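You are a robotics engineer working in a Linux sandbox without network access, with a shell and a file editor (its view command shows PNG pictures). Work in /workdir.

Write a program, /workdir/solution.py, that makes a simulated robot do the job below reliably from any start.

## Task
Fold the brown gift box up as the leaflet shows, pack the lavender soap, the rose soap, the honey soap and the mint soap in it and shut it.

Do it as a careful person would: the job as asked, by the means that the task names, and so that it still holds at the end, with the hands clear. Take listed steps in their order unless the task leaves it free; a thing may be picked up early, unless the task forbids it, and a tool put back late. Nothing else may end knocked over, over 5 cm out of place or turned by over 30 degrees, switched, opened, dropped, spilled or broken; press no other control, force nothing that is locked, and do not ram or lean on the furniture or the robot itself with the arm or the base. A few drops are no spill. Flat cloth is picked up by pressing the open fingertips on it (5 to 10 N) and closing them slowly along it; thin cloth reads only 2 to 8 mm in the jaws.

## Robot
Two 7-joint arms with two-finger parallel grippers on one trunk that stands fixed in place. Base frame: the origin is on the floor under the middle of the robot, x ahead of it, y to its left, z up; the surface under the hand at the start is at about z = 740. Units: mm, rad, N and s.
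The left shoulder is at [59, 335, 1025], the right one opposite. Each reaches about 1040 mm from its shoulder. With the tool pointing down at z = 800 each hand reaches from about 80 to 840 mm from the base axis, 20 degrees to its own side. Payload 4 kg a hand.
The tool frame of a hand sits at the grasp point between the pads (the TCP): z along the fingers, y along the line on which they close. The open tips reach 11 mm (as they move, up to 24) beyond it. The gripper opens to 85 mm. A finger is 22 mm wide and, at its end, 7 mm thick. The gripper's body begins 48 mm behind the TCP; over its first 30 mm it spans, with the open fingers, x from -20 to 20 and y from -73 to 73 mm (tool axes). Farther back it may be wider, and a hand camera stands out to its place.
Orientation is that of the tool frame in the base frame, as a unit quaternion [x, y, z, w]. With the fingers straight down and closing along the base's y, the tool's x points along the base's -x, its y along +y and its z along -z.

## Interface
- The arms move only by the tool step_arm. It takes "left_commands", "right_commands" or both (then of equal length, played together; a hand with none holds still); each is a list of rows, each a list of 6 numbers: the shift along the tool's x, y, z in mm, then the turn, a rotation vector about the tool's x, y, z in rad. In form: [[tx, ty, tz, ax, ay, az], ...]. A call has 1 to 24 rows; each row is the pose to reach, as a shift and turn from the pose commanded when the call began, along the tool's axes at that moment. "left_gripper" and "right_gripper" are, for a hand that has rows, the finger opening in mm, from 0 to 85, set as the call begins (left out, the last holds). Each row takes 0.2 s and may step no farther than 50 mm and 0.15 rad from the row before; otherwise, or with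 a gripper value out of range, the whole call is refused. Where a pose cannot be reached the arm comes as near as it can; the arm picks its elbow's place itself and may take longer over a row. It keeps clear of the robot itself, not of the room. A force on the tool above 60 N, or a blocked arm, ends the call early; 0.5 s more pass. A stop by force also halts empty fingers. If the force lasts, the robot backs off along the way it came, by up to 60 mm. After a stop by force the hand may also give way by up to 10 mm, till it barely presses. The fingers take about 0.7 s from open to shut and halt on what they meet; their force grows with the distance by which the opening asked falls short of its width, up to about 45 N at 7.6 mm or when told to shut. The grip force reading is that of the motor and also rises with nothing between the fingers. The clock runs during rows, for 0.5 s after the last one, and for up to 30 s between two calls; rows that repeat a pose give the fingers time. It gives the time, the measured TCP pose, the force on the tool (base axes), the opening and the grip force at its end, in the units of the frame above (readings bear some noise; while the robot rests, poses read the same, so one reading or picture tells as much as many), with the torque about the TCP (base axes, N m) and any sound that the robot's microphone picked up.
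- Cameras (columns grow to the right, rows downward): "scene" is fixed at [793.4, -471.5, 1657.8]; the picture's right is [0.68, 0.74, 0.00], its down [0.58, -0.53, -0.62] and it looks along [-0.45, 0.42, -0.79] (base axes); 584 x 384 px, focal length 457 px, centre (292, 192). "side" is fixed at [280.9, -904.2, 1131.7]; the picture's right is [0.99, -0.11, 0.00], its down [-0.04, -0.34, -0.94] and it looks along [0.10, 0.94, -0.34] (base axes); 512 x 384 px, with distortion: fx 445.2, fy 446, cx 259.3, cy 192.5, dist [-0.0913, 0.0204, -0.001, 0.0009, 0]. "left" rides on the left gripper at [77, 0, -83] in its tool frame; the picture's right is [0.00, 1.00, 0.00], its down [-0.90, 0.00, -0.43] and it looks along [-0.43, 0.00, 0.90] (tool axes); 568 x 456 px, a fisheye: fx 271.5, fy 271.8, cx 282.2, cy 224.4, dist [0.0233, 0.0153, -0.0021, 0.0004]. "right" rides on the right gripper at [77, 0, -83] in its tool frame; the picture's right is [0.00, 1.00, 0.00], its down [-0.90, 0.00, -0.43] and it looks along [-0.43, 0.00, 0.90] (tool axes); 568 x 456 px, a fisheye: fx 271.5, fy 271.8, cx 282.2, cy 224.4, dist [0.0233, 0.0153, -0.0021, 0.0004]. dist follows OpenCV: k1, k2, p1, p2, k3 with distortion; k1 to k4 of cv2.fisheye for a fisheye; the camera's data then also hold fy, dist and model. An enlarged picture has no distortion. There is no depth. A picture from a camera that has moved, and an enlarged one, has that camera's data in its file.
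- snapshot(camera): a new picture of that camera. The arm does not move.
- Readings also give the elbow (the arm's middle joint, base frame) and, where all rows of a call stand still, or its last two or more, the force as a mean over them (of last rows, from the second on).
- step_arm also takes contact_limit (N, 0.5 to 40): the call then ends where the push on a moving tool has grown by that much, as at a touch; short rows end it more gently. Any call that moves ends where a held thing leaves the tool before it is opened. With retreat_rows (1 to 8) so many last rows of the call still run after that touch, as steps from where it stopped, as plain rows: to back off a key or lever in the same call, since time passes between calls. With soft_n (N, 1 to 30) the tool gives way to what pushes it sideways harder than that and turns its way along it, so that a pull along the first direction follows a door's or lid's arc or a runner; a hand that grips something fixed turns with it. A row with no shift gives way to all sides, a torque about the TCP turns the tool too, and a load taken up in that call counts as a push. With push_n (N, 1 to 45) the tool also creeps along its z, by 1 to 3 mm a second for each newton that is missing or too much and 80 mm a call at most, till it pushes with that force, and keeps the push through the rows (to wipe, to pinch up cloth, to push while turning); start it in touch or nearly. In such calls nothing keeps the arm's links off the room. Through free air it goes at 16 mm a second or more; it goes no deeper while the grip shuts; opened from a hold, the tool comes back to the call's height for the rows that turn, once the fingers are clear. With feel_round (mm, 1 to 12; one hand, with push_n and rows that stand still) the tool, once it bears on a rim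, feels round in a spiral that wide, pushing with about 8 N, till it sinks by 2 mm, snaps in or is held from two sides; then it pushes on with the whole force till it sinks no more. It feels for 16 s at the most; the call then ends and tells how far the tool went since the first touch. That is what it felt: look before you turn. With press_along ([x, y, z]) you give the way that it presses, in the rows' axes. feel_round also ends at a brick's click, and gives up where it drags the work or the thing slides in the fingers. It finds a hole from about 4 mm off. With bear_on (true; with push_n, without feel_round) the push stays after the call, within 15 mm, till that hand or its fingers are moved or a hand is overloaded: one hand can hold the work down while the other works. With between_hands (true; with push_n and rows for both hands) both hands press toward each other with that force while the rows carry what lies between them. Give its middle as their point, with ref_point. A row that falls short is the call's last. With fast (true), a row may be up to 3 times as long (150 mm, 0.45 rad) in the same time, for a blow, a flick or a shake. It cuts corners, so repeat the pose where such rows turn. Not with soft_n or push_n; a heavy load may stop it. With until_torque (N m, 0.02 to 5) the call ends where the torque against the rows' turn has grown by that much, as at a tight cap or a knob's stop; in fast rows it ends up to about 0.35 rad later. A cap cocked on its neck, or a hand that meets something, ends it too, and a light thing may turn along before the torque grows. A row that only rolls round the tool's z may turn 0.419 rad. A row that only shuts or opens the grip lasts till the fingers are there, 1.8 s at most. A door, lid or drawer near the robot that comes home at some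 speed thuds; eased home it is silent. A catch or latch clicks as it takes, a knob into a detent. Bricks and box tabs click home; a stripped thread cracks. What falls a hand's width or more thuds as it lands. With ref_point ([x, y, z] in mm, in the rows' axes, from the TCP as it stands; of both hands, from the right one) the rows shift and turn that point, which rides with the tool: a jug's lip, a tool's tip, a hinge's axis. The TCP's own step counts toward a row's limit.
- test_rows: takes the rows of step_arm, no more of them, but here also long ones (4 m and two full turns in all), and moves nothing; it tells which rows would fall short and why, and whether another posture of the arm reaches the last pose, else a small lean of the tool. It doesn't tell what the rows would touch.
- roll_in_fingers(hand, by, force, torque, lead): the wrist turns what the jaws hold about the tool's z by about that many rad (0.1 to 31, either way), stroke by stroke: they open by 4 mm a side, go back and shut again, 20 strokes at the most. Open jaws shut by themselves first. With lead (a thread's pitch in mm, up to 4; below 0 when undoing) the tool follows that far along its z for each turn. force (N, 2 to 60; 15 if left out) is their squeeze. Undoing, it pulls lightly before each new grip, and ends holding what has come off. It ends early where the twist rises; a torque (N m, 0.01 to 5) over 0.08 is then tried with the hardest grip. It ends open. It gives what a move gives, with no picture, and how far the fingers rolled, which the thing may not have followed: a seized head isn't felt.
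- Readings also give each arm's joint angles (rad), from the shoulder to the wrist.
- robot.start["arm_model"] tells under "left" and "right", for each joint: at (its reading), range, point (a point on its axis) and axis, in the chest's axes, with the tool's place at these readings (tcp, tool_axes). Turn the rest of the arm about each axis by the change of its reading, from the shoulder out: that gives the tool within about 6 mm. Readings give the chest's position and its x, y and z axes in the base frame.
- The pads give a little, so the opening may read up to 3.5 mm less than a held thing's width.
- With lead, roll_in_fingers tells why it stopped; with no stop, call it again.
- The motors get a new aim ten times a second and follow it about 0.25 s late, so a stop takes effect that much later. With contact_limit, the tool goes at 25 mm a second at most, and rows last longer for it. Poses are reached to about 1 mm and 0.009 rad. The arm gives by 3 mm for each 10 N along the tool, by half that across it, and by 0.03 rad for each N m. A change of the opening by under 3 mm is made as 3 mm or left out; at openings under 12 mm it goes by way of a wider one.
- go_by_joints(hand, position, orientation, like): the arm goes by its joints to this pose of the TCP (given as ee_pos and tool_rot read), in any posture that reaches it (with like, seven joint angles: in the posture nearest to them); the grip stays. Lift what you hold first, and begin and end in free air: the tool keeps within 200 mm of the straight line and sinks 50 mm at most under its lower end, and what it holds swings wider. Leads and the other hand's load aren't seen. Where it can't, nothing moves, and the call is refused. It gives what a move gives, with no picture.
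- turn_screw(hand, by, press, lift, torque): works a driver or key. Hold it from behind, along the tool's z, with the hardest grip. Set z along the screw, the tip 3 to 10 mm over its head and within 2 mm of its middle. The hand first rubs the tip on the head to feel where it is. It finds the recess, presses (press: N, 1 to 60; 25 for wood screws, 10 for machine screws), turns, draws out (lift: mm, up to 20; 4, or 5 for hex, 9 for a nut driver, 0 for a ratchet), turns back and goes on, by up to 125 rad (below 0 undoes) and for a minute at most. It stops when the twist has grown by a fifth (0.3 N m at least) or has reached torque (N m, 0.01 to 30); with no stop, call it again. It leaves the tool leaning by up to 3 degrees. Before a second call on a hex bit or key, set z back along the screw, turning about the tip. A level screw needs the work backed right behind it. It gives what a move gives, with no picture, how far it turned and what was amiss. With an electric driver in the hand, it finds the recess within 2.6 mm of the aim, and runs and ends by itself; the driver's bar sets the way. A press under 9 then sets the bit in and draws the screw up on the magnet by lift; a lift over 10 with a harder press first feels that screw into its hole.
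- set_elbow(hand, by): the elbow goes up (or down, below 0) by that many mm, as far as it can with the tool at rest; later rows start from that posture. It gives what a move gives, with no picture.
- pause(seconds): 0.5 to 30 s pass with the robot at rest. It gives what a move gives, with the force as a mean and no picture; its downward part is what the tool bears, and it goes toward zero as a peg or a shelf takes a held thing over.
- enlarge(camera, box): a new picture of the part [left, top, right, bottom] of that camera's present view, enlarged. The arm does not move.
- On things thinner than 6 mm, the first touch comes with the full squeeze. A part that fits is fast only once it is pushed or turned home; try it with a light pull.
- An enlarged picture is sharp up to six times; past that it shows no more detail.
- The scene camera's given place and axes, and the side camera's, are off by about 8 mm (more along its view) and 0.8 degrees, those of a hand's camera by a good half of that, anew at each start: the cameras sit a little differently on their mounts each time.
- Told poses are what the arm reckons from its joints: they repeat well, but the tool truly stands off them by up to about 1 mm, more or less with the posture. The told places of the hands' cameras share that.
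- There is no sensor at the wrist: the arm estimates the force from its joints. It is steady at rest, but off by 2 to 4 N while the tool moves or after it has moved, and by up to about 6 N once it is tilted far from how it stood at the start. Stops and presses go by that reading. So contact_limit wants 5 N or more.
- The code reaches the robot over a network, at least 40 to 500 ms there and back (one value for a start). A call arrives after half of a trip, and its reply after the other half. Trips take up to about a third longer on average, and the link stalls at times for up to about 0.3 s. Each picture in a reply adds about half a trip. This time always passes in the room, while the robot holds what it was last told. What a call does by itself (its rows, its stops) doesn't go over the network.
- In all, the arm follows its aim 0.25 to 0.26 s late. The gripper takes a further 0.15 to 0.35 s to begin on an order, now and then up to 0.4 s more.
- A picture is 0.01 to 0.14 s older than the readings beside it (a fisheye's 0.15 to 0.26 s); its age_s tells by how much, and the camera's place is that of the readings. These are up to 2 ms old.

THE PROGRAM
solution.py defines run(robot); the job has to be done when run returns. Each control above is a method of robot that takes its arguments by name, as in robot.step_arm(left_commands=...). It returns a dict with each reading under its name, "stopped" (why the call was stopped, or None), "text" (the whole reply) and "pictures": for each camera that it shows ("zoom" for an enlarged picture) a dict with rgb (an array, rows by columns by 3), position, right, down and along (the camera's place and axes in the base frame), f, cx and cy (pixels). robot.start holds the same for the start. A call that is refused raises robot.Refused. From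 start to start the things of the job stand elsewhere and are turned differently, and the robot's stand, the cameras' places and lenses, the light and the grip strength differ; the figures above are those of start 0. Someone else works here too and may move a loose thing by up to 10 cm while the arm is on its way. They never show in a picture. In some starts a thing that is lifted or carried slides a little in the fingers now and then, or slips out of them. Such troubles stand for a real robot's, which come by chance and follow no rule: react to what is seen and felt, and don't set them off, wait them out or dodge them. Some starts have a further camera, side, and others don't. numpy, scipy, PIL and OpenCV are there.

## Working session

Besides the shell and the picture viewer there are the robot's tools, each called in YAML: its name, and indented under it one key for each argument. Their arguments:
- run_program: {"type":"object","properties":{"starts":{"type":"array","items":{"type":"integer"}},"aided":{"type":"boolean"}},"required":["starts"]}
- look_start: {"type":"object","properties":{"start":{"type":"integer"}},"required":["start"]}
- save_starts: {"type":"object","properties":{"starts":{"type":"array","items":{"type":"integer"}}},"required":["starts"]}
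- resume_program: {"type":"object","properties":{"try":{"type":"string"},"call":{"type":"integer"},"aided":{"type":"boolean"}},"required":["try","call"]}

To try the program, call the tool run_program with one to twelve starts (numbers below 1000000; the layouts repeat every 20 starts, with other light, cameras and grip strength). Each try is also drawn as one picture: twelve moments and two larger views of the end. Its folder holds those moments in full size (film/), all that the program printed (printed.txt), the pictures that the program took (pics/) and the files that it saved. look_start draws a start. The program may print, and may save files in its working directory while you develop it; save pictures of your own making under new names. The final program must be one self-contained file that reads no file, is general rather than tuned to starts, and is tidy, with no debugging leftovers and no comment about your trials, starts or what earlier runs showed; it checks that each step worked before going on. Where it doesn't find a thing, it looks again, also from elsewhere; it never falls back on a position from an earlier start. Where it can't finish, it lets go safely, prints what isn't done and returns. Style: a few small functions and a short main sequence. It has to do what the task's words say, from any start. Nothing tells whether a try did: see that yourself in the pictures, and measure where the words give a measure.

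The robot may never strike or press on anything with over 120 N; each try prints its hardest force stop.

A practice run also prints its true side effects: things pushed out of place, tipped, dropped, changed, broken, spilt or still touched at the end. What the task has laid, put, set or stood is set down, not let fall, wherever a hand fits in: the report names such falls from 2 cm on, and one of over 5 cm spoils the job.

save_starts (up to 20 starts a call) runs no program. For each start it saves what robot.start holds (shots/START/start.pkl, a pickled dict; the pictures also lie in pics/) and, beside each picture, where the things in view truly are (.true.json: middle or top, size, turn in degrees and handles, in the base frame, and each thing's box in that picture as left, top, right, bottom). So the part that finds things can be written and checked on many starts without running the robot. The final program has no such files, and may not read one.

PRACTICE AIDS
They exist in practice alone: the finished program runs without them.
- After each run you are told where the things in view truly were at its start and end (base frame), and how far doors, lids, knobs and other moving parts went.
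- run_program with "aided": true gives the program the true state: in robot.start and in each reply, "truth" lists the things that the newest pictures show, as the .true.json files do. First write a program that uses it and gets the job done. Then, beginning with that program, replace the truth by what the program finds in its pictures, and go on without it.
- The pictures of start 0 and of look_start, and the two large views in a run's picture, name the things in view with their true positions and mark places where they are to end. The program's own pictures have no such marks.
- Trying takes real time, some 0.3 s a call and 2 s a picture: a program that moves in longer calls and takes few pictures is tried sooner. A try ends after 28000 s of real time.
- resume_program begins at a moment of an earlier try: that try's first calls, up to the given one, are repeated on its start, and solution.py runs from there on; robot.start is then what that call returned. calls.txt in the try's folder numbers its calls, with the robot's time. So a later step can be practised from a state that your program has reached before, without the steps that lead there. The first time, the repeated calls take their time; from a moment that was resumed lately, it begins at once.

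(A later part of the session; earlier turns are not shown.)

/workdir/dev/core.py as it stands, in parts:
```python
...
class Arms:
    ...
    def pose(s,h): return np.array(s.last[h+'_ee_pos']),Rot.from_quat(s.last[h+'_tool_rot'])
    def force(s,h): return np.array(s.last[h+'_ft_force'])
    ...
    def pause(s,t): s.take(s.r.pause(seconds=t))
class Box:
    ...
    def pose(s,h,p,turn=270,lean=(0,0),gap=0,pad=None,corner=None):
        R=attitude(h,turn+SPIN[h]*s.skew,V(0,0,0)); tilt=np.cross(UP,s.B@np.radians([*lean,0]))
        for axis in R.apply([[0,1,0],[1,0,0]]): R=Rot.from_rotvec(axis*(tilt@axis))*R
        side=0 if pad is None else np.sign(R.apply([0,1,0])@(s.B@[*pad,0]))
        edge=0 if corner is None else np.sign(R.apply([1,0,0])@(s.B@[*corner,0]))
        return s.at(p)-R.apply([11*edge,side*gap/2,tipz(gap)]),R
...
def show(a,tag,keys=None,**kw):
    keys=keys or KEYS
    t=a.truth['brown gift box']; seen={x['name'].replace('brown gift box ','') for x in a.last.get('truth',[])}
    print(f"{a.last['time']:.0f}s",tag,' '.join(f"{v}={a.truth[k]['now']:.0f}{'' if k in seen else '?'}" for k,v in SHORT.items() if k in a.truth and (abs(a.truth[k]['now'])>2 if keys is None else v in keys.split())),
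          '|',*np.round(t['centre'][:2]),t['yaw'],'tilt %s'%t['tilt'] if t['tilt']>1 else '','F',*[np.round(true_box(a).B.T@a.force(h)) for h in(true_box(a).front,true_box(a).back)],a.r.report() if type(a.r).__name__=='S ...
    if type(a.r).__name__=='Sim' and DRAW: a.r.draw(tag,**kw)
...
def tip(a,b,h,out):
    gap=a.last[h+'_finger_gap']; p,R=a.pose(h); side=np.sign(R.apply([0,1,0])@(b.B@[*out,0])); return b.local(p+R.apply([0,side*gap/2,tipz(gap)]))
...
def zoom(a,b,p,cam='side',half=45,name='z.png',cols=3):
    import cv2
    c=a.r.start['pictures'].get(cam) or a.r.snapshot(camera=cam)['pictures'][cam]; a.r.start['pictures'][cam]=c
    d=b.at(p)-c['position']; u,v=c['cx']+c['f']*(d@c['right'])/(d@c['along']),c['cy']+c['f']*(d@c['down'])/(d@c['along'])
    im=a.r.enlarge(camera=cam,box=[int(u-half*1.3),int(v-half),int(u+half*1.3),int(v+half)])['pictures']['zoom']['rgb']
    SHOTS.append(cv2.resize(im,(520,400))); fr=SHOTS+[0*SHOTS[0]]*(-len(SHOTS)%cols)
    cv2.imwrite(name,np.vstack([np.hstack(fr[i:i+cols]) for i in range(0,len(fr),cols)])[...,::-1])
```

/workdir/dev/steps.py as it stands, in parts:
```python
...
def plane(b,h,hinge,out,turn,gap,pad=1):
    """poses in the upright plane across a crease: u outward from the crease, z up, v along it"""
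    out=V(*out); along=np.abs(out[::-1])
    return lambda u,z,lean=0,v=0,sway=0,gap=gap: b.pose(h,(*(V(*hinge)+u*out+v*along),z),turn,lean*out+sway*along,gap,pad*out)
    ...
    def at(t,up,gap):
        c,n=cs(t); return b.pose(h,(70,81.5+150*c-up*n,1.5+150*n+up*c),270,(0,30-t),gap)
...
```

```bash
cd /workdir; ls runs pics; cat runs/025_start0/printed.txt; cat runs/025_start0/calls.txt | tail -30 | cut -c1-200; cat runs/024*/printed.txt
```

```text
pics:
leaf.png
scenes0.png
scenes1.png
t.png

runs:
002_start17
003_start0
004_start0
005_start0
006_start0
007_start0
008_start0
009_start0
010_start0
011_start0
012_start0
013_start0
014_start0
015_start0
016_start0
017_start0
018_start0
019_start0
020_start0
021_start0
022_start0
023_start0
024_start0
025_start0
160s grip Rs=76 Ls=69? Rfe=71 Lfe=72 fw=0 top=-0 in=-0 | 458.0 103.0 176.0  F [1. 0. 1.] [ 0. -1.  3.] 
162s tip Rs=73 Ls=69? Rfe=71 Lfe=72 fw=0 top=-0 in=-0 | 458.0 106.0 177.0 tilt 6 F [1. 0. 1.] [-1. -2. -1.] 
163s under Rs=73 Ls=69? Rfe=71 Lfe=72 fw=0 top=-0 in=-0 | 458.0 106.0 177.0 tilt 6 F [ 1. -0.  2.] [-1. -2. -1.] 
165s down Rs=72 Ls=69? Rfe=71 Lfe=72 fw=9 top=5 in=4 | 460.0 103.0 176.0 tilt 2 F [ 1. -1.  2.] [ 0.  2. 17.] 
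169s up Rs=70 Ls=69? Rfe=82 Lfe=81 fw=70 top=7 in=6 | 460.0 103.0 176.0  F [ 1. -1.  2.] [-1. -0. 15.] 
170s square Rs=90 Ls=69 Rfe=88 Lfe=81 fw=71 top=6 in=6 | 460.0 103.0 176.0  F [ 0. -1.  2.] [ 1.  2. 19.] 
173s (-12, 86, 0) Rs=90 Ls=69 Rfe=90 Lfe=98 fw=91 top=23 in=13 | 460.0 103.0 176.0  F [-3. -5.  2.] [ 1.  1. 19.] 
175s (-36, 54, 0) Rs=90 Ls=86 Rfe=90 Lfe=114 fw=91 top=75 in=13 | 460.0 103.0 176.0  F [-1. -4.  6.] [ 1.  1. 18.] 
176s (-46, 36, 0) Rs=90 Ls=92 Rfe=91 Lfe=111 fw=91 top=87 in=12 | 460.0 103.0 176.0  F [  2. -10.  30.] [ 0.  1. 16.] 
   NOTE ['stops so far: 1, the hardest at 61 N', 'stopped in row 4 (left hand): the force on the tool passed its limit at 61 N (the readings are from after the stop); the commanded pose is now the measured one'] stopped in row 4 (left hand): the force on the tool passed its limit at 61 N (the readings are from after the stop); the commanded pose is now the measured one
178s (-37, 19, 0) Rs=90 Ls=91 Rfe=90 Lfe=101 fw=90 top=88 in=14 | 461.0 103.0 176.0  F [-1. -3.  5.] [-0. -0. -2.] 
   NOTE ['stops so far: 1, the hardest at 61 N'] None
180s (-27, 16, -3) Rs=90 Ls=90 Rfe=90 Lfe=90 fw=90 top=97 in=61 | 461.0 105.0 176.0  F [-0.  3.  6.] [-1. -4. -2.] 
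   NOTE ['stops so far: 1, the hardest at 61 N'] None
181s (-18, 16, -5) Rs=90 Ls=90 Rfe=90 Lfe=90 fw=89 top=96 in=64 | 461.0 109.0 177.0  F [2. 9. 7.] [-4. -9. -2.] 
   NOTE ['stops so far: 1, the hardest at 61 N'] None
182s (-10, 16, -5) Rs=90 Ls=90 Rfe=90 Lfe=90 fw=89 top=96 in=64 | 461.0 113.0 178.0  F [ 4. 15.  7.] [ -5. -17.  -6.] 
   NOTE ['stops so far: 1, the hardest at 61 N'] None
185s back Rs=90 Ls=79 Rfe=87 Lfe=78 fw=50 top=54 in=33 | 461.0 104.0 176.0  F [-0. -1.  3.] [-0. -1.  2.] 
60 133.5 s step_arm
61 135.3 s step_arm
62 136.8 s step_arm
63 139.1 s step_arm
64 140.8 s step_arm
65 141.9 s step_arm
66 145.1 s step_arm
67 146.2 s pause
68 147.4 s step_arm
69 150.7 s step_arm
70 153.5 s step_arm
71 155.4 s step_arm
72 157.3 s step_arm
73 158.8 s step_arm
74 160.5 s step_arm
75 162.0 s step_arm
76 163.4 s step_arm
77 165.2 s step_arm
78 168.6 s step_arm
79 169.9 s step_arm
80 172.6 s step_arm
81 174.9 s step_arm
82 176.3 s step_arm
83 177.9 s step_arm
84 179.8 s step_arm
85 180.8 s step_arm
86 181.8 s step_arm
87 185.0 s step_arm
88 185.1 s snapshot
89 185.4 s enlarge
189s (-15, 90) [-0.5 14.9 90.2] gap 55.2 Rs=72 Ls=69 Rfe=109 Lfe=106 fw=96 top=11 in=10 | 460.0 104.0 176.0  F [-1. -4.  2.] [ 3.  4. 26.] 
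191s (-36, 80) [-0.1 35.5 80.6] gap 55.6 Rs=70 Ls=69 Rfe=115 Lfe=111 fw=97 top=27 in=13 | 460.0 104.0 176.0  F [-1. -3.  2.] [ 3.  4. 25.] 
192s (-25, 70) [-0.3 26.7 72.9] gap 55.6 Rs=70 Ls=69 Rfe=112 Lfe=112 fw=97 top=31 in=13 | 460.0 104.0 176.0  F [-1. -2.  5.] [ 2.  4. 25.] 
194s (-25, 56) [-0.9 28.1 60.5] gap 56.8 Rs=71 Ls=71 Rfe=116 Lfe=116 fw=97 top=42 in=12 | 460.0 104.0 176.0  F [-1. -1.  7.] [ 2.  4. 25.] 
196s (-27, 40) [-1.1 31.7 45.3] gap 58.8 Rs=73 Ls=73 Rfe=114 Lfe=115 fw=95 top=46 in=12 | 460.0 104.0 176.0  F [-1.  1.  9.] [ 2.  3. 25.] 
198s (-30, 18) [-1.1 38.3 26. ] gap 60.8 Rs=83 Ls=83 Rfe=117 Lfe=118 fw=91 top=66 in=19 | 460.0 104.0 176.0  F [ 1.  5. 15.] [ 2.  3. 25.] 
```

View /workdir/runs/025_start0/z.png

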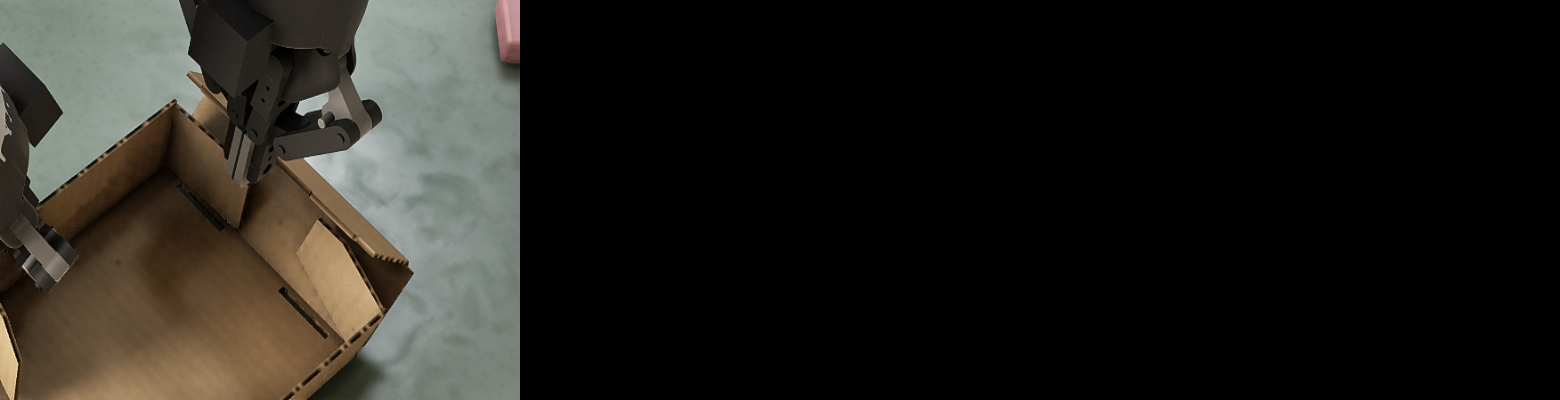

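```bash
cd /workdir; for i in 005 006 007 008 009 010 011 012; do echo == $i; cut -c1-220 runs/${i}_start0/printed.txt | head -40; done 2>/dev/null | head -170
```

```text
== 005
   NOTE ["stopped in row 8 (left hand): the force on the tool changed by as much as was asked; the commanded pose now lies on the row's line, as far along as the tool got"]
   OFF left 8.656602506724354
STOP stopped in row 8 (left hand): the force on the tool changed by as much as was asked; the commanded pose now lies on the row's line, as far along as the tool got
touchL [-55.1   0.3   3.6] F [ 1.6 -0.4  4.4] [ 1.6 -0.4  4.4] -0.0 0.0 [520.0, 71.0] 173.0
bear [-56.4   1.6   2.6] F [ 4.1 -4.5 15. ] [ 4.1 -4.5 15. ] 0.0 0.0 [521.0, 70.0] 173.0
down [144.6  -0.2   0. ] F [ 0.7 -1.5 -0.6] [ 3.8 -4.1 15. ] 0.0 0.0 [521.0, 70.0] 173.0
in [131.7   0.6   0.2] F [ 3.1 -1.2  0.3] [ 3.2 -3.3 14.2] -0.0 0.0 [521.0, 69.0] 173.0
a 3 [131.6   0.7   1.6] F [ 2.3 -0.6 -0.8] [ 2.8 -3.1 14. ] 1.7 0.0 [521.0, 69.0] 173.0
a 6 [131.1   0.9   3.8] F [ 1.  -1.1 -3. ] [ 3.  -3.2 13.9] 4.1 0.0 [522.0, 69.0] 173.0
a 12 [128.9   0.1  10.3] F [-0.7 -2.5  0.3] [ 2.8 -2.8 14.1] 0.8 0.0 [522.0, 69.0] 173.0
a 20 [127.8  -0.1  17.8] F [ 0.3 -2.8  0. ] [ 2.9 -3.  14.1] 0.8 0.0 [522.0, 69.0] 173.0
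a 30 [124.1   0.6  25. ] F [ 1.3 -0.7 -1.8] [ 2.8 -2.7 14.1] 0.8 0.0 [522.0, 69.0] 173.0
a 45 [117.2   0.   32.1] F [ 0.9 -0.2  0.7] [ 2.7 -3.  13.7] 0.8 0.0 [522.0, 69.0] 173.0
a 60 [106.3   0.2  36.9] F [ 1.5 -1.8 -1.9] [ 2.6 -3.  13.8] 0.8 0.0 [522.0, 69.0] 173.0
a 75 [95.2  0.1 37.7] F [ 0.1 -2.  -0.6] [ 2.6 -2.8 14. ] 0.8 0.0 [522.0, 68.0] 173.0
a 90 [83.   0.2 35.4] F [-1.  -1.2 -2.2] [ 3.6 -3.5 16. ] 0.8 0.0 [522.0, 68.0] 173.0
rel [139.9   0.6  50.7] F [-0.  -1.3 -0.1] [ 3.7 -3.6 15.7] 0.8 0.0 [522.0, 68.0] 173.0
5s [139.7   0.6  50.5] F [ 0.1 -1.4 -0.2] [ 3.7 -3.5 15.6] 0.8 0.0 [522.0, 68.0] 173.0
35s [139.6   0.5  50.5] F [ 0.1 -1.6  0. ] [ 2.7 -2.7 15.4] 0.8 -0.0 [522.0, 68.0] 173.0
== 006
STOP stopped in row 8 (left hand): the force on the tool changed by as much
touchL [-55.1   0.3   3.6] F [ 1.6 -0.4  4.4] [ 1.6 -0.4  4.4] -0.0 [520.0, 71.0] 173.0
bear [-55.3   0.3   2.5] F [ 6.5 -3.5 20.7] [ 6.5 -3.5 20.7] 0.0 [520.0, 71.0] 173.0
down [140.    0.7   0.1] F [ 0.4 -1.7 -0.4] [ 6.2 -3.1 20.7] 0.0 [520.0, 71.0] 173.0
15 [125.3  -0.1  13.4] F [-0.8  0.2 -0.7] [ 3.6 -2.3 20.2] 0.0 [522.0, 70.0] 173.0
a 20 [125.3   0.6  17.3] F [-2.9 -1.6 -1.2] [ 3.8 -2.2 20.4] 0.0 [522.0, 70.0] 173.0
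a 30 [121.9  -0.3  25.7] F [-0.2 -3.3 -1.9] [ 3.6 -2.1 20.3] 0.0 [522.0, 70.0] 173.0
a 45 [114.9   0.3  32.2] F [ 0.1 -1.5 -1.4] [ 3.9 -2.1 20.6] 0.0 [522.0, 70.0] 173.0
a 60 [105.2   0.4  36.4] F [-0.6 -1.3 -0.9] [ 3.6 -2.  20.4] 0.0 [522.0, 70.0] 173.0
a 75 [95.1  0.3 37.8] F [ 0.3 -1.2 -0.8] [ 3.5 -2.3 20.3] 0.0 [522.0, 70.0] 173.0
a 90 [83.1  0.5 35.7] F [ 0.6 -1.4 -0.4] [ 3.6 -2.2 20.4] 0.0 [522.0, 70.0] 173.0
rel [140.1   0.6  50.4] F [-0.2 -0.5 -0.5] [ 3.5 -1.9 20. ] 0.0 [523.0, 70.0] 173.0
5s [140.    0.6  50.1] F [-0.1 -0.5 -0.4] [ 3.3 -1.9 20.1] 0.0 [523.0, 70.0] 173.0
35s [140.    0.6  50.1] F [-0.2 -0.7 -0.3] [ 2.8 -1.6 20. ] 0.0 [523.0, 70.0] 174.0
== 007
STOP stopped in row 8 (left hand): the force on the tool changed by as much
== 008
STOP stopped in row 8 (left hand): the force on the tool changed by as much
bear [-55.3   0.3   2.5] F [ 6.5 -3.5 20.7] 0.0 [520.0, 71.0] 173.0
down [140.    0.7   0.1] F [ 0.4 -1.7 -0.4] 0.0 [520.0, 71.0] 173.0
0 [129.7   0.2   0. ] F [ 5.9 -1.2  1.4] -0.0 [523.0, 70.0] 173.0
a 4 [129.1   0.5   2. ] F [ 5.6  0.3 -0.9] 2.1 [524.0, 70.0] 173.0
a 8 [129.1   0.5   4.5] F [ 3.8  0.1 -0.8] 5.2 [524.0, 70.0] 174.0
a 15 [123.4   0.4  13. ] F [ 0.7 -2.5  0.2] 0.0 [524.0, 70.0] 174.0
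a 20 [122.3  -0.1  17.4] F [ 1.2 -1.5 -0.6] 0.0 [524.0, 70.0] 174.0
a 30 [119.3   0.6  24.9] F [-0.9 -2.  -1.1] 0.0 [524.0, 70.0] 174.0
a 45 [112.3   0.   36.4] F [ 1.  -0.7 -1. ] 0.0 [524.0, 70.0] 174.0
a 60 [103.6   0.5  40.1] F [ 0.6 -1.8  0. ] 0.0 [524.0, 70.0] 174.0
a 75 [93.   0.5 41.3] F [ 0.8 -0.6 -0.7] 0.0 [524.0, 70.0] 174.0
a 90 [82.1  0.1 38.9] F [ 0.7 -0.4 -0.6] 0.0 [524.0, 70.0] 174.0
rel [140.    0.5  50.8] F [-0.3 -0.2 -0.6] 0.0 [524.0, 70.0] 174.0
5s [139.8   0.5  50.6] F [-0.1 -0.3 -0.7] 0.0 [524.0, 70.0] 174.0
35s [139.8   0.5  50.6] F [-0.1 -0.4 -0.6] 0.0 [524.0, 70.0] 174.0
== 009
STOP stopped in row 8 (left hand): the force on the tool changed by as much
down [134.8  -0.1   0.6] F [-0.2 -3.1  1.4] 0.0 [520.0, 71.0] 173.0
0 [124.1   0.1   0.4] F [ 6.5 -1.1  2.2] -0.0 [522.0, 71.0] 173.0
a 4 [123.8   0.2   1.5] F [ 5.7 -1.8 -0.5] 1.0 [523.0, 71.0] 173.0
a 8 [123.6   0.6   4.7] F [ 3.8 -3.7 -2.4] 4.8 [523.0, 71.0] 173.0
a 12 [122.9   0.9   8.1] F [ 4.3 -2.7 -3.4] 8.4 [523.0, 70.0] 173.0
a 16 [122.    0.8  11. ] F [ 6.5 -1.1 -3.2] 10.5 [523.0, 70.0] 173.0
a 20 [116.9  -0.1  17.5] F [-0.6 -2.5 -1.6] 0.0 [523.0, 70.0] 173.0
a 30 [113.7  -0.   25.1] F [ 0.2 -1.5  0. ] 0.0 [523.0, 70.0] 173.0
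a 45 [107.1   0.2  35.7] F [-0.2 -2.2 -0.6] 0.0 [523.0, 70.0] 173.0
a 60 [98.  -0.4 40.5] F [-0.6 -1.1 -1.1] 0.0 [523.0, 70.0] 173.0
a 75 [88.4 -0.  41.5] F [ 0.3 -3.  -1.4] 0.0 [523.0, 70.0] 173.0
a 90 [76.5 -0.2 40.5] F [ 0.8 -2.3 -0.9] 0.0 [523.0, 70.0] 173.0
rel [129.9   0.   49.9] F [-0.1 -1.2 -2.7] 0.0 [523.0, 70.0] 173.0
5s [129.9   0.   49.9] F [-0.2 -1.1 -2.7] 0.0 [523.0, 70.0] 173.0
35s [129.9   0.   49.9] F [-0.1 -1.3 -2.5] 0.0 [524.0, 70.0] 173.0
== 010
STOP stopped in row 8 (left hand): the force on the tool changed by as much
down [134.9  -1.    0.7] F [-0.7 -2.8  1.1] 0.0 [520.0, 71.0] 173.0
   OFF right 8.922512669875589
0 [119.6  -0.1   0.2] F [11.5  0.1  3.3] -0.0 [527.0, 70.0] 173.0
a 12 [112.8   1.    7.5] F [12.8 -0.8 -1.4] 7.8 [533.0, 69.0] 174.0
a 20 [111.1   0.6  14.9] F [14.2 -3.1 -0.8] 16.5 [533.0, 69.0] 174.0
   OFF right 8.629447482472154
a 30 [102.2   0.3  24.9] F [ 0.4 -0.9 -1. ] 5.0 [533.0, 69.0] 174.0
a 45 [105.   -0.3  37.1] F [-1.4 -1.6 -1.6] 5.0 [533.0, 69.0] 174.0
a 60 [96.4 -0.  41.4] F [ 0.3 -0.6 -0.2] 5.0 [533.0, 69.0] 174.0
a 75 [86.9 -0.2 42.6] F [ 1.2 -0.9 -1.3] 5.0 [533.0, 69.0] 174.0
a 90 [76.6  0.4 40.6] F [-0.2 -1.8  0.1] 5.0 [533.0, 69.0] 174.0
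rel [129.8  -0.2  50.9] F [-0.3 -3.1 -1.1] 5.0 [533.0, 69.0] 174.0
5s [130.   -0.1  50.9] F [-0.2 -3.2 -1.2] 5.0 [532.0, 69.0] 174.0
35s [130.   -0.1  50.9] F [-0.2 -3.3 -1.1] 5.0 [532.0, 69.0] 174.0
== 011
STOP stopped in row 8 (left hand): the force on the tool changed by as much
down [135.1   0.5   0.4] F [-0.4 -3.   0.2] 0.0 [520.0, 71.0, 741.0] 173.0
0 [121.1   0.5   0.5] F [12.5  1.3  4.1] -0.0 [525.0, 70.0, 741.0] 173.0
a 12 [119.    1.    6.5] F [ 9.5 -0.4 -2.8] 7.1 [527.0, 70.0, 741.0] 174.0
a 20 [117.8   1.2  12.7] F [11.9  0.7 -1.8] 14.0 [527.0, 70.0, 741.0] 174.0
a 30 [113.7   1.1  22.5] F [11.7  0.9  0.7] 25.9 [527.0, 70.0, 741.0] 174.0
a 40 [107.6   1.1  31.8] F [11.9  3.   2. ] 38.5 [528.0, 69.0, 741.0] 174.0
rel [135.3   0.1  25.4] F [-1.2 -1.1  0.6] 15.0 [528.0, 69.0, 741.0] 174.0
a 45 [120.7  -0.   28. ] F [16.3  3.1  8. ] 39.0 [528.0, 69.0, 741.0] 174.0
a 60 [103.5  -0.1  41.2] F [6.7 1.8 4.7] 63.3 [528.0, 69.0, 741.0] 174.0
a 90 [80.2 -0.8 46.5] F [ 4.5 -0.3  4. ] 87.4 [528.0, 69.0, 741.0] 174.0
  rel [108.7   0.4  44.1] F [-0.3 -2.2 -2.6] 42.1 [528.0, 69.0, 741.0] 174.0
a 105 [67.4  0.2 42.7] F [ 0.3 -1.1 -0.5] 42.1 [528.0, 69.0, 741.0] 174.0
  rel [97.6 -0.3 42.4] F [-0.8 -1.5 -2.8] 42.1 [528.0, 69.0, 741.0] 174.0
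a 115 [60.9  0.6 39.2] F [-0.4 -1.4 -1.9] 42.1 [528.0, 69.0, 741.0] 174.0
  rel [90.7  0.1 39.7] F [-0.3 -0.6 -0.2] 42.1 [528.0, 69.0, 741.0] 174.0
a 125 [55.8 -1.1 36.2] F [ 3.2 -4.5 -0.4] 42.1 [528.0, 69.0, 741.0] 174.0
  rel [84.   0.  35.8] F [-0.8 -2.6  1.5] 42.1 [528.0, 69.0, 741.0] 174.0
30s [84.6  0.1 36. ] F [-1.2 -2.8  1.9] 42.1 [528.0, 69.0, 741.0] 174.0
== 012
a 90 [80.  45.  43.1] F [ 4.5 -2.9 -3.9] 95.8 [528.0, 69.0, 741.0] 174.0
  rel [130.3  45.3  24.7] F [ 0.1 -0.8 -1.4] 46.7 [528.0, 69.0, 741.0] 174.0
a 90 [78.4 45.2 44.4] F [ 1.9 -0.3 -1.8] 96.7 [528.0, 69.0, 741.0] 174.0
  rel [129.4  45.2  24.2] F [ 0.  -1.4  0.1] 56.3 [528.0, 69.0, 741.0] 174.0
a 120 [58.4 45.2 40. ] F [ 5.5  1.  -0.2] 119.9 [528.0, 69.0, 741.0] 174.0
  rel [129.7  45.8  24.2] F [-0.8 -0.5 -0.1] 61.5 [528.0, 69.0, 741.0] 174.0
a 150 [44.1 45.3 29.6] F [8.  1.6 7.2] 140.3 [528.0, 69.0, 741.0] 174.0
  rel [130.   45.   24.1] F [ 0.2 -0.7 -0.4] 70.8 [528.0, 69.0, 741.0] 174.0
a 165 [41.1 45.  25.9] F [10.3  6.1 20.7] 146.1 [528.0, 69.0, 741.0] 174.0
  rel [128.8  45.5  23.7] F [-0.8 -1.1 -0.7] 77.0 [528.0, 69.0, 741.0] 174.0
a 175 [39.1 45.  22.4] F [11.3  4.  22.9] 152.3 [528.0, 69.0, 741.0] 174.0
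  rel [128.5  45.2  24. ] F [ 0.3 -1.6 -1.4] 83.2 [528.0, 69.0, 741.0] 174.0
a 185 [36.7 44.8 16.6] F [10.2  8.  28. ] 161.6 [529.0, 69.0, 741.0] 174.0
  rel [129.2  45.3  24.2] F [-0.4 -2.  -1.4] 88.4 [529.0, 69.0, 741.0] 174.0
a 185 [35.6 44.5 16.6] F [ 9.5  4.5 28.9] 161.6 [529.0, 69.0, 741.0] 174.0
  rel [129.4  45.   23.9] F [-0.9 -1.3 -2.2] 96.8 [529.0, 69.0, 741.0] 174.0
30s [129.3  44.8  23.8] F [-0.9 -1.3 -2.2] 96.8 [529.0, 69.0, 741.0] 174.0
```

```bash
cd /workdir; cat runs/012_start0/calls.txt | tail -32 | tr '\n' ';'; ls runs/012_start0; cat runs/013_start0/printed.txt | cut -c1-200 | head -40; cat runs/015_start0/printed.txt | cut -c1-200
```

```text
7 13.7 s step_arm;8 15.0 s step_arm;9 16.2 s step_arm;10 16.4 s enlarge;11 18.9 s step_arm;12 20.7 s step_arm;13 21.9 s step_arm;14 24.4 s step_arm;15 25.8 s step_arm;16 27.6 s step_arm;17 29.3 s step_arm;18 30.6 s step_arm;19 32.6 s step_arm;20 34.1 s step_arm;21 36.2 s step_arm;22 56.8 s pause;23 58.4 s step_arm;24 61.0 s step_arm;25 62.9 s step_arm;26 66.2 s step_arm;27 68.4 s step_arm;28 71.8 s step_arm;29 75.0 s step_arm;30 78.7 s step_arm;31 81.3 s step_arm;32 85.2 s step_arm;33 88.0 s step_arm;34 91.8 s step_arm;35 112.5 s pause;36 115.5 s step_arm;37 146.1 s pause;38 146.3 s enlarge;a2.png
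calls.txt
film
film.png
pics
printed.txt
solution.py
a 135 [50.9 44.8 34. ] F [4.9 0.1 0.1] 131.5 [528.0, 69.0, 741.0] 174.0
  rel [129.3  45.5  24.8] F [-0.2 -3.  -2.4] 65.8 [528.0, 69.0, 741.0] 174.0
a 135 [49.2 45.1 34.7] F [ 3.5 -1.8  0.5] 132.4 [528.0, 69.0, 741.0] 174.0
  rel [129.6  45.9  24.7] F [-1.5 -4.3 -1.7] 69.3 [528.0, 69.0, 741.0] 174.0
a 135 [48.8 44.7 34.7] F [ 1.  -1.7  0.5] 132.5 [528.0, 69.0, 741.0] 174.0
  rel [130.   45.6  25.1] F [-0.7 -1.4 -0.7] 71.6 [528.0, 69.0, 741.0] 174.0
a 135 [48.6 45.1 34.1] F [ 3.7 -1.2  1.7] 133.1 [528.0, 69.0, 741.0] 174.0
  rel [130.1  45.4  24.5] F [-0.9 -0.6 -0.4] 78.2 [528.0, 69.0, 741.0] 174.0
a 135 [48.7 45.3 34.2] F [ 3.4 -2.9  2.2] 133.0 [528.0, 69.0, 741.0] 174.0
  rel [129.3  45.1  24.5] F [-1.2 -0.  -1.1] 79.0 [528.0, 69.0, 741.0] 174.0
a 135 [49.  45.1 34. ] F [ 1.8 -0.5  1.7] 132.8 [528.0, 69.0, 741.0] 174.0
  rel [130.   45.5  24.7] F [-1.5 -1.1 -1.3] 79.0 [528.0, 69.0, 741.0] 174.0
a 135 [48.7 45.  34.1] F [ 0.2 -0.3  0.9] 132.8 [528.0, 69.0, 741.0] 174.0
  rel [129.4  45.1  24.1] F [-1.5 -1.6 -1.4] 79.0 [528.0, 69.0, 741.0] 174.0
a 135 [48.1 44.8 34.5] F [ 2.2 -0.7 -1.2] 132.6 [529.0, 68.0, 741.0] 174.0
  rel [129.4  45.6  24.3] F [-1.8 -1.2 -1.5] 79.0 [529.0, 68.0, 741.0] 174.0
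a 135 [48.6 45.  34. ] F [ 1.4 -0.4  1.1] 132.5 [529.0, 68.0, 741.0] 174.0
  rel [129.6  45.   24.4] F [-0.5 -2.1 -0.4] 79.0 [529.0, 68.0, 741.0] 174.0
30s [129.5  44.9  24.4] F [-0.7 -2.2 -0.2] 79.0 [529.0, 68.0, 741.0] 174.0
8s above  | 520.0 71.0 173.0  F [ 1. -2.  3.] [-0. -1. -0.] 
10s press  | 520.0 71.0 173.0  F [ 3. -1.  7.] [ 2. -0.  7.] 
14s slid  | 455.0 103.0 177.0  F [-3.  1.  7.] [-2. -4.  6.] 
left [0.761, 0.506, 0.492, 1.948, -0.333, 0.766, -1.649]
right [0.972, 0.588, 0.585, 1.829, -0.419, 0.846, -1.752]
31s lift Rs=37 | 463.0 103.0 177.0  F [-2. -2. 28.] [8. 1. 3.] 
39s over Rs=134 | 463.0 103.0 177.0  F [-2. -2. 28.] [ 3. -2. -0.] 
50s done Rs=79 | 463.0 103.0 177.0  F [-2. -2. 28.] [-2. -1. -2.] 
62s lift Rs=79 Ls=43 | 457.0 102.0 176.0  F [ 3. -3. 30.] [-8.  0.  3.] 
69s over Rs=79 Ls=132 | 457.0 102.0 176.0  F [ 3. -3. 30.] [-3. -2.  2.] 
80s done Rs=79 Ls=79 | 457.0 102.0 176.0  F [ 3. -2. 29.] [-1. -2. -0.] 
89s swept Rs=79 Ls=81 Lbe=131 | 457.0 102.0 176.0  F [ 3. -3. 30.] [ 1. -0. -1.] 
91s pinch Rs=79 Ls=89 Lbe=168 | 457.0 102.0 176.0  F [ 3. -3. 30.] [ 1. -3.  0.] 
93s ear Rs=79 Ls=73 Lbe=90 | 457.0 102.0 176.0  F [ 3. -3. 30.] [-0.  0. -2.] 
103s swept Rs=80 Ls=73 Rbe=131 Lbe=90 | 458.0 102.0 176.0  F [ 3. -2. 30.] [-2. -1. -0.] 
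105s pinch Rs=89 Ls=73 Rbe=167 Lbe=90 | 458.0 102.0 176.0  F [ 3. -2. 30.] [ 0. -1. -3.] 
107s ear Rs=73 Ls=73 Rbe=92 Lbe=90 | 458.0 102.0 176.0  F [ 3. -2. 30.] [ 0. -1. -0.] 
122s swept Rs=73 Ls=81 Lfe=134 Rbe=91 Lbe=90 | 457.0 103.0 176.0  F [ 3. -2.  1.] [ 4.  3. 21.] 
124s pinch Rs=73 Ls=89 Lfe=169 Rbe=91 Lbe=90 | 458.0 103.0 176.0  F [ 1. -1.  3.] [ 4.  3. 21.] 
127s ear Rs=73 Ls=72 Lfe=90 Rbe=91 Lbe=90 | 458.0 103.0 176.0  F [-0. -1.  2.] [ 4.  3. 21.] 
136s swept Rs=81 Ls=72 Rfe=132 Lfe=90 Rbe=91 Lbe=90 | 458.0 104.0 176.0  F [-0. -1.  4.] [ 3.  2. 21.] 
138s pinch Rs=89 Ls=72 Rfe=168 Lfe=90 Rbe=91 Lbe=90 | 458.0 104.0 176.0  F [ 0. -1.  3.] [ 3.  2. 21.] 
139s ear Rs=73 Ls=72 Rfe=92 Lfe=90 Rbe=91 Lbe=90 | 458.0 104.0 176.0  F [-0.  0.  2.] [ 3.  2. 21.] 
left [0.557, 0.367, 0.443, 2.152, -0.391, 0.682, -1.335]
right [0.661, 0.808, 0.023, 1.716, -0.658, 0.461, -1.712]
```

View /workdir/pics/leaf.png

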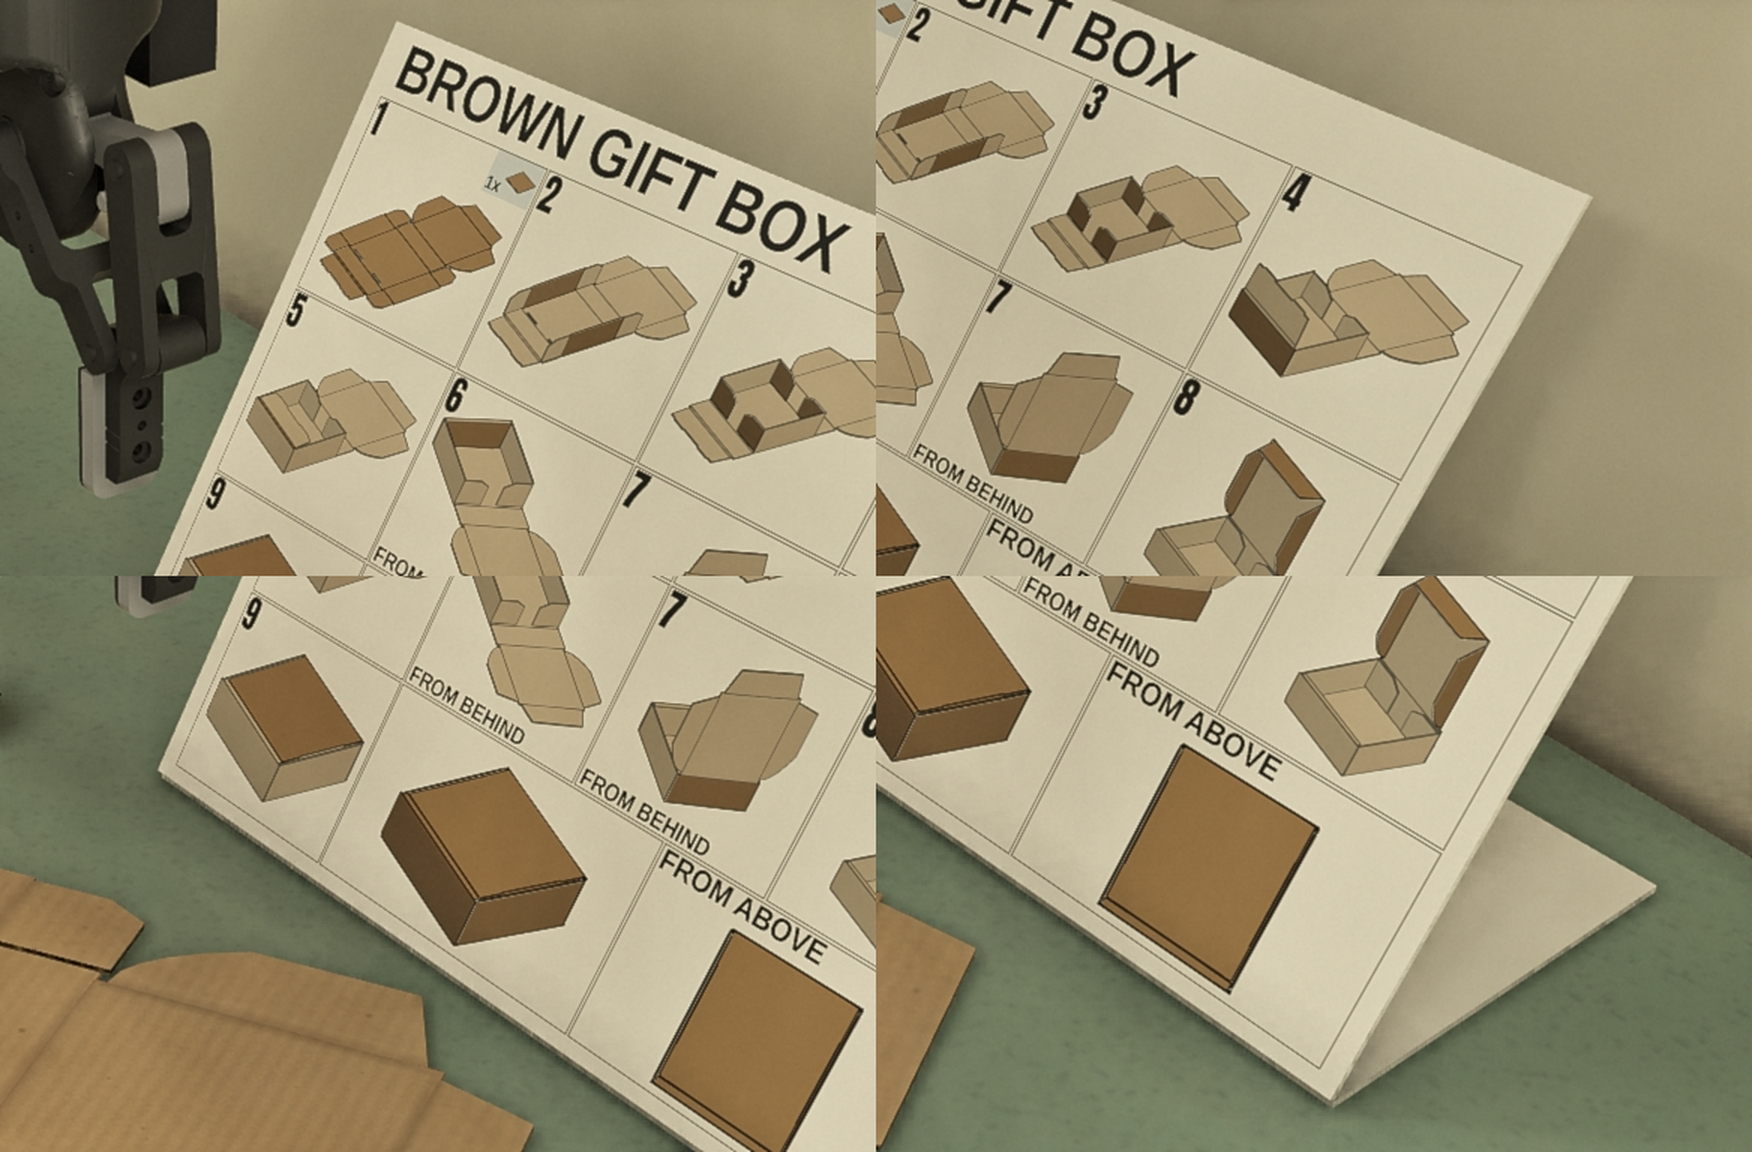

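```bash
cd /workdir; cat > dev/r1.py <<'E'
def run(robot):
    global KEYS
    a=Arms(robot); b=Box(458,103,176); h,k=b.front,b.back
    KEYS='Rs Ls Rfe Lfe fw top in'; at=plane(b,h,(0,-81.6),(0,-1),270,0)
    a.cmd[h]=at(-36,54,0); a.cmd[k]=b.pose(k,(76.5,35,14),270,(0,28),0); a.pause(.5)
    def go(*seg,step=6):
        a.go(h,*[at(*p) for p in seg],step=step); show(a,f"{seg[-1]} {tip(a,b,h,(0,1))+[0,81.6,0]}")
    for i in range(3):
        go((-38,48,0)); go((-38,64,0),(-38,54,0),step=20)
    go((-42,42,0))
    if a.force(h)[2]>15: return
    go((-46,34,0)); go((-44,25,0),(-37,16,0)); go((-30,12,-3))
    for u,z in((-24,16),(-18,20),(-12,24),(-6,26),(0,26)):
        go((u,z,-5))
        if a.truth['inner wall']['now']>85: break
    zoom(a,b,(0,-70,30),'scene',30)
    go((-30,24,0),(-30,90,0),step=10); a.pause(1); show(a,'end'); zoom(a,b,(0,-70,30),'scene',30)
    print(a.last['truth'])
E
cat dev/core.py dev/steps.py dev/r1.py > solution.py
```

```text
(no output)
```

resume_program:
  try: "025_start0"
  call: 81
  aided: true

```text
start 0: the program ran to its end; ended at 197 s after 21 calls; force stops 0; side effects: gift box right side is still touched; picture: runs/026_start0/film.png
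truly, at the start (base frame, mm): brown gift box middle [520.0, 71.0, 741.0], turned 173.0 degrees; lavender soap middle [348.0, 447.0, 749.0], turned -146.0 degrees; brown gift box inside top [520.0, 69.0, 743.0], turned 173.0 degrees; rose soap middle [494.0, 432.0, 749.0], turned -138.0 degrees; honey soap middle [382.0, -273.0, 749.0], turned -62.0 degrees; mint soap middle [422.0, -401.0, 749.0], turned 173.0 degrees; brown gift box lid middle [496.0, -137.0, 741.0], turned to 0.0 degrees (shut 90.0, open 0.0); brown gift box left lid wing middle [586.0, -151.0, 741.0], turned to 0.0 degrees (shut 90.0, open 0.0); brown gift box back wall middle [507.0, -35.0, 741.0], turned to -0.0 degrees (shut 90.0, open 0.0); brown gift box left back ear middle [609.0, -47.0, 741.0], turned to 0.0 degrees (shut 90.0, open 0.0); brown gift box lid flap middle [484.0, -233.0, 741.0], turned to 0.0 degrees (shut 90.0, open 0.0); brown gift box right lid wing middle [404.0, -129.0, 741.0], turned to 0.0 degrees (shut 90.0, open 0.0); brown gift box inner wall middle [539.0, 235.0, 741.0], turned to 0.0 degrees (shut 90.0, open 0.0); brown gift box wall top middle [535.0, 206.0, 741.0], turned to -0.0 degrees (shut 90.0, open 0.0); brown gift box right back ear middle [406.0, -23.0, 741.0], turned to 0.0 degrees (shut 90.0, open 0.0); brown gift box front wall middle [532.0, 178.0, 741.0], turned to -0.0 degrees (shut 90.0, open 0.0)
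truly, at the end (base frame, mm): brown gift box middle [459.0, 105.0, 742.0], turned 176.0 degrees; lavender soap middle [348.0, 447.0, 749.0], turned -146.0 degrees; brown gift box inside top [459.0, 103.0, 743.0], turned 176.0 degrees; rose soap middle [494.0, 432.0, 749.0], turned -138.0 degrees; honey soap middle [382.0, -273.0, 749.0], turned -62.0 degrees; mint soap middle [422.0, -401.0, 749.0], turned 173.0 degrees; brown gift box right side middle [382.0, 110.0, 767.0], turned to 89.7 degrees (shut 90.0, open 0.0); brown gift box right back ear middle [404.0, 23.0, 767.0], turned to 74.5 degrees (shut 90.0, open 0.0); brown gift box inner wall middle [465.0, 198.0, 803.0], turned to 35.5 degrees (shut 90.0, open 0.0); brown gift box wall top middle [466.0, 218.0, 784.0], turned to 56.0 degrees (shut 90.0, open 0.0); brown gift box right front ear middle [417.0, 188.0, 767.0], turned to 86.9 degrees (shut 90.0, open 0.0); brown gift box left front ear middle [518.0, 186.0, 772.0], turned to 78.0 degrees (shut 90.0, open 0.0); brown gift box front wall middle [465.0, 203.0, 761.0], turned to 49.8 degrees (shut 90.0, open 0.0); brown gift box back wall middle [452.0, -2.0, 741.0], turned to 0.0 degrees (shut 90.0, open 0.0); brown gift box left side middle [540.0, 100.0, 767.0], turned to 78.8 degrees (shut 90.0, open 0.0); brown gift box left back ear middle [508.0, 15.0, 772.0], turned to 73.0 degrees (shut 90.0, open 0.0)
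truly, parts that move: brown gift box lid turns from 90 (shut) to 0 (open) degrees: 0 at the start, 0 to 0 on the way, -0 at the end; brown gift box left lid wing turns from 90 (shut) to 0 (open) degrees: 0 at the start, 0 to 0 on the way, 0 at the end; brown gift box back wall turns from 90 (shut) to 0 (open) degrees: -0 at the start, -0 to 1.1 on the way, 0 at the end; brown gift box left back ear turns from 90 (shut) to 0 (open) degrees: 0 at the start, 0 to 140.3 on the way, 73 at the end; brown gift box lid flap turns from 90 (shut) to 0 (open) degrees: 0 at the start, 0 to 0 on the way, 0 at the end; brown gift box right lid wing turns from 90 (shut) to 0 (open) degrees: 0 at the start, 0 to 0.1 on the way, 0.1 at the end; brown gift box inner wall turns from 90 (shut) to 0 (open) degrees: 0 at the start, 0 to 64.6 on the way, 35.5 at the end; brown gift box wall top turns from 90 (shut) to 0 (open) degrees: -0 at the start, -0 to 97.4 on the way, 56 at the end
': 176.0}, {'name': 'rose soap', 'centre': [494.0, 432.0, 749.0], 'size': [55.0, 40.0, 19.0], 'yaw': -138.0, 'tilt': 0, 'foot_top_z': [740.0, 759.0]}, {'name': 'honey soap', 'centre': [382.0, -273.0, 749.0], 'size': [55.0, 40.0, 19.0], 'yaw': -62.0, 'tilt': 0, 'foot_top_z': [740.0, 759.0]}, {'name': 'mint soap', 'centre': [422.0, -401.0, 749.0], 'size': [55.0, 40.0, 19.0], 'yaw': 173.0, 'tilt': 0, 'foot_top_z': [740.0, 759.0]}, {'name': 'brown gift box right side', 'centre': [382.0, 110.0, 767.0], 'moves': 'turns', 'axis': [0.06, 1.0, 0.0], 'pivot': [383.0, 110.0, 741.0], 'now': 89.7, 'shut_open': [90.0, 0.0]}, {'name': 'brown gift box right back ear', 'centre': [404.0, 23.0, 767.0], 'handles': [[425.0, 15.0, 763.0]], 'moves': 'turns', 'axis': [-0.01, 0.0, 1.0], 'pivot': [377.0, 32.0, 768.0], 'now': 74.5, 'shut_open':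 [90.0, 0.0]}, {'name': 'brown gift box inner wall', 'centre': [465.0, 198.0, 803.0], 'handles': [[464.0, 185.0, 813.0]], 'moves': 'turns', 'axis': [1.0, -0.06, 0.0], 'pivot': [466.0, 218.0, 787.0], 'now': 35.5, 'shut_open': [90.0, 0.0]}, {'name': 'brown gift box wall top', 'centre': [466.0, 218.0, 784.0], 'moves': 'turns', 'axis': [1.0, -0.06, 0.0], 'pivot': [466.0, 219.0, 780.0], 'now': 56.0, 'shut_open': [90.0, 0.0]}, {'name': 'brown gift box right front ear', 'centre': [417.0, 188.0, 767.0], 'handles': [[439.0, 187.0, 763.0]], 'moves': 'turns', 'axis': [0.01, 0.0, -1.0], 'pivot': [387.0, 188.0, 768.0], 'now': 87.0, 'shut_open': [90.0, 0.0]}, {'name': 'brown gift box left front ear', 'centre': [518.0, 186.0, 772.0], 'handles': [[494.0, 192.0, 766.0]], 'moves': 'turns', 'axis': [0.19, -0.01, 0.98], 'pivot': [545.0, 178.0, 767.0], 'now': 78.0, 'shut_open': [90.0, 0.0]}, {'name': 'brown gift box front wall', 'centre': [465.0, 203.0, 761.0], 'moves': 'turns', 'axis': [1.0, -0.06, 0.0], 'pivot': [464.0, 187.0, 742.0], 'now': 49.8, 'shut_open': [90.0, 0.0]}, {'name': 'brown gift box back wall', 'centre': [452.0, -2.0, 741.0], 'moves': 'turns', 'axis': [-1.0, 0.06, 0.0], 'pivot': [454.0, 24.0, 741.0], 'now': 0.0, 'shut_open': [90.0, 0.0]}, {'name': 'brown gift box left side', 'centre': [540.0, 100.0, 767.0], 'moves': 'turns', 'axis': [-0.06, -1.0, 0.0], 'pivot': [535.0, 100.0, 742.0], 'now': 78.8, 'shut_open': [90.0, 0.0]}, {'name': 'brown gift box left back ear', 'centre': [508.0, 15.0, 772.0], 'handles': [[485.0, 10.0, 766.0]], 'moves': 'turns', 'axis': [-0.19, 0.01, -0.98], 'pivot': [535.0, 22.0, 767.0], 'now': 73.0, 'shut_open': [90.0, 0.0]}]
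```

```bash
cd /workdir; grep -v "^\[{" runs/026_start0/printed.txt | cut -c1-200
```

```text
177s (-38, 48, 0) [ 0.5 36.4 51.7] Rs=90 Ls=91 Rfe=90 Lfe=112 fw=91 top=86 in=10 | 460.0 103.0 176.0  F [ 0. -5.  9.] [ 1.  1. 17.] 
178s (-38, 54, 0) [ 1.5 37.8 54.6] Rs=90 Ls=88 Rfe=90 Lfe=95 fw=89 top=82 in=9 | 460.0 103.0 176.0  F [ 1. -1.  4.] [ 0.  0. 17.] 
179s (-38, 48, 0) [ 1.5 37.5 50.5] Rs=90 Ls=89 Rfe=90 Lfe=94 fw=88 top=90 in=10 | 460.0 103.0 176.0  F [ 3. -1.  6.] [ 1.  1. 16.] 
180s (-38, 54, 0) [ 0.7 37.2 55.3] Rs=90 Ls=88 Rfe=89 Lfe=89 fw=86 top=84 in=8 | 460.0 103.0 176.0  F [-1.  0.  3.] [ 0.  1. 16.] 
181s (-38, 48, 0) [ 0.7 37.5 50.3] Rs=90 Ls=89 Rfe=89 Lfe=89 fw=87 top=92 in=8 | 460.0 103.0 176.0  F [-1.  0.  5.] [ 0.  1. 15.] 
182s (-38, 54, 0) [ 0.8 37.1 55.2] Rs=90 Ls=88 Rfe=89 Lfe=89 fw=86 top=86 in=8 | 460.0 103.0 176.0  F [0. 1. 3.] [ 1.  1. 16.] 
183s (-42, 42, 0) [ 0.4 40.9 44.3] Rs=90 Ls=90 Rfe=91 Lfe=92 fw=89 top=97 in=14 | 460.0 103.0 176.0  F [-1. -1.  7.] [-0. -1. 16.] 
184s (-46, 34, 0) [ 0.2 45.5 36.8] Rs=90 Ls=90 Rfe=90 Lfe=91 fw=89 top=97 in=22 | 460.0 103.0 176.0  F [-1. -0.  6.] [ 0.  1. 16.] 
186s (-37, 16, 0) [ 0.8 37.9 18. ] Rs=90 Ls=90 Rfe=90 Lfe=90 fw=89 top=97 in=52 | 460.0 103.0 176.0  F [-1.  2.  5.] [-0. -0. 15.] 
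186s (-30, 12, -3) [ 1.  31.5 13.8] Rs=90 Ls=90 Rfe=90 Lfe=90 fw=89 top=97 in=62 | 460.0 104.0 176.0  F [0. 4. 5.] [ 0. -0. 15.] 
188s (-24, 16, -5) [ 2.2 27.4 15.3] Rs=90 Ls=90 Rfe=90 Lfe=90 fw=89 top=96 in=63 | 459.0 107.0 177.0  F [1. 5. 2.] [-0. -7. 13.] 
189s (-18, 20, -5) [ 2.3 22.9 19.6] Rs=90 Ls=90 Rfe=90 Lfe=90 fw=89 top=96 in=63 | 459.0 110.0 178.0  F [1. 9. 3.] [-1. -6. 11.] 
190s (-12, 24, -5) [ 2.4 18.5 23.8] Rs=90 Ls=90 Rfe=90 Lfe=90 fw=89 top=96 in=64 | 458.0 112.0 179.0  F [ 3. 11.  2.] [ -3. -11.  10.] 
191s (-6, 26, -5) [ 3.  15.2 26.1] Rs=90 Ls=90 Rfe=90 Lfe=90 fw=89 top=96 in=64 | 458.0 115.0 179.0  F [ 3. 14.  3.] [ -6. -15.   6.] 
192s (0, 26, -5) [ 3.6 11.6 27. ] Rs=90 Ls=90 Rfe=90 Lfe=90 fw=89 top=96 in=64 | 457.0 118.0 180.0  F [ 5. 18.  4.] [ -5. -18.   8.] 
195s (-30, 90, 0) [ 0.3 29.2 89.7] Rs=90 Ls=79 Rfe=87 Lfe=78 fw=50 top=56 in=36 | 459.0 106.0 176.0  F [ 1. -0.  1.] [ 0. -5. 13.] 
197s end Rs=90 Ls=79 Rfe=87 Lfe=78 fw=50 top=56 in=36 | 459.0 105.0 176.0  F [ 1. -0.  1.] [-0. -3. 12.] 
```

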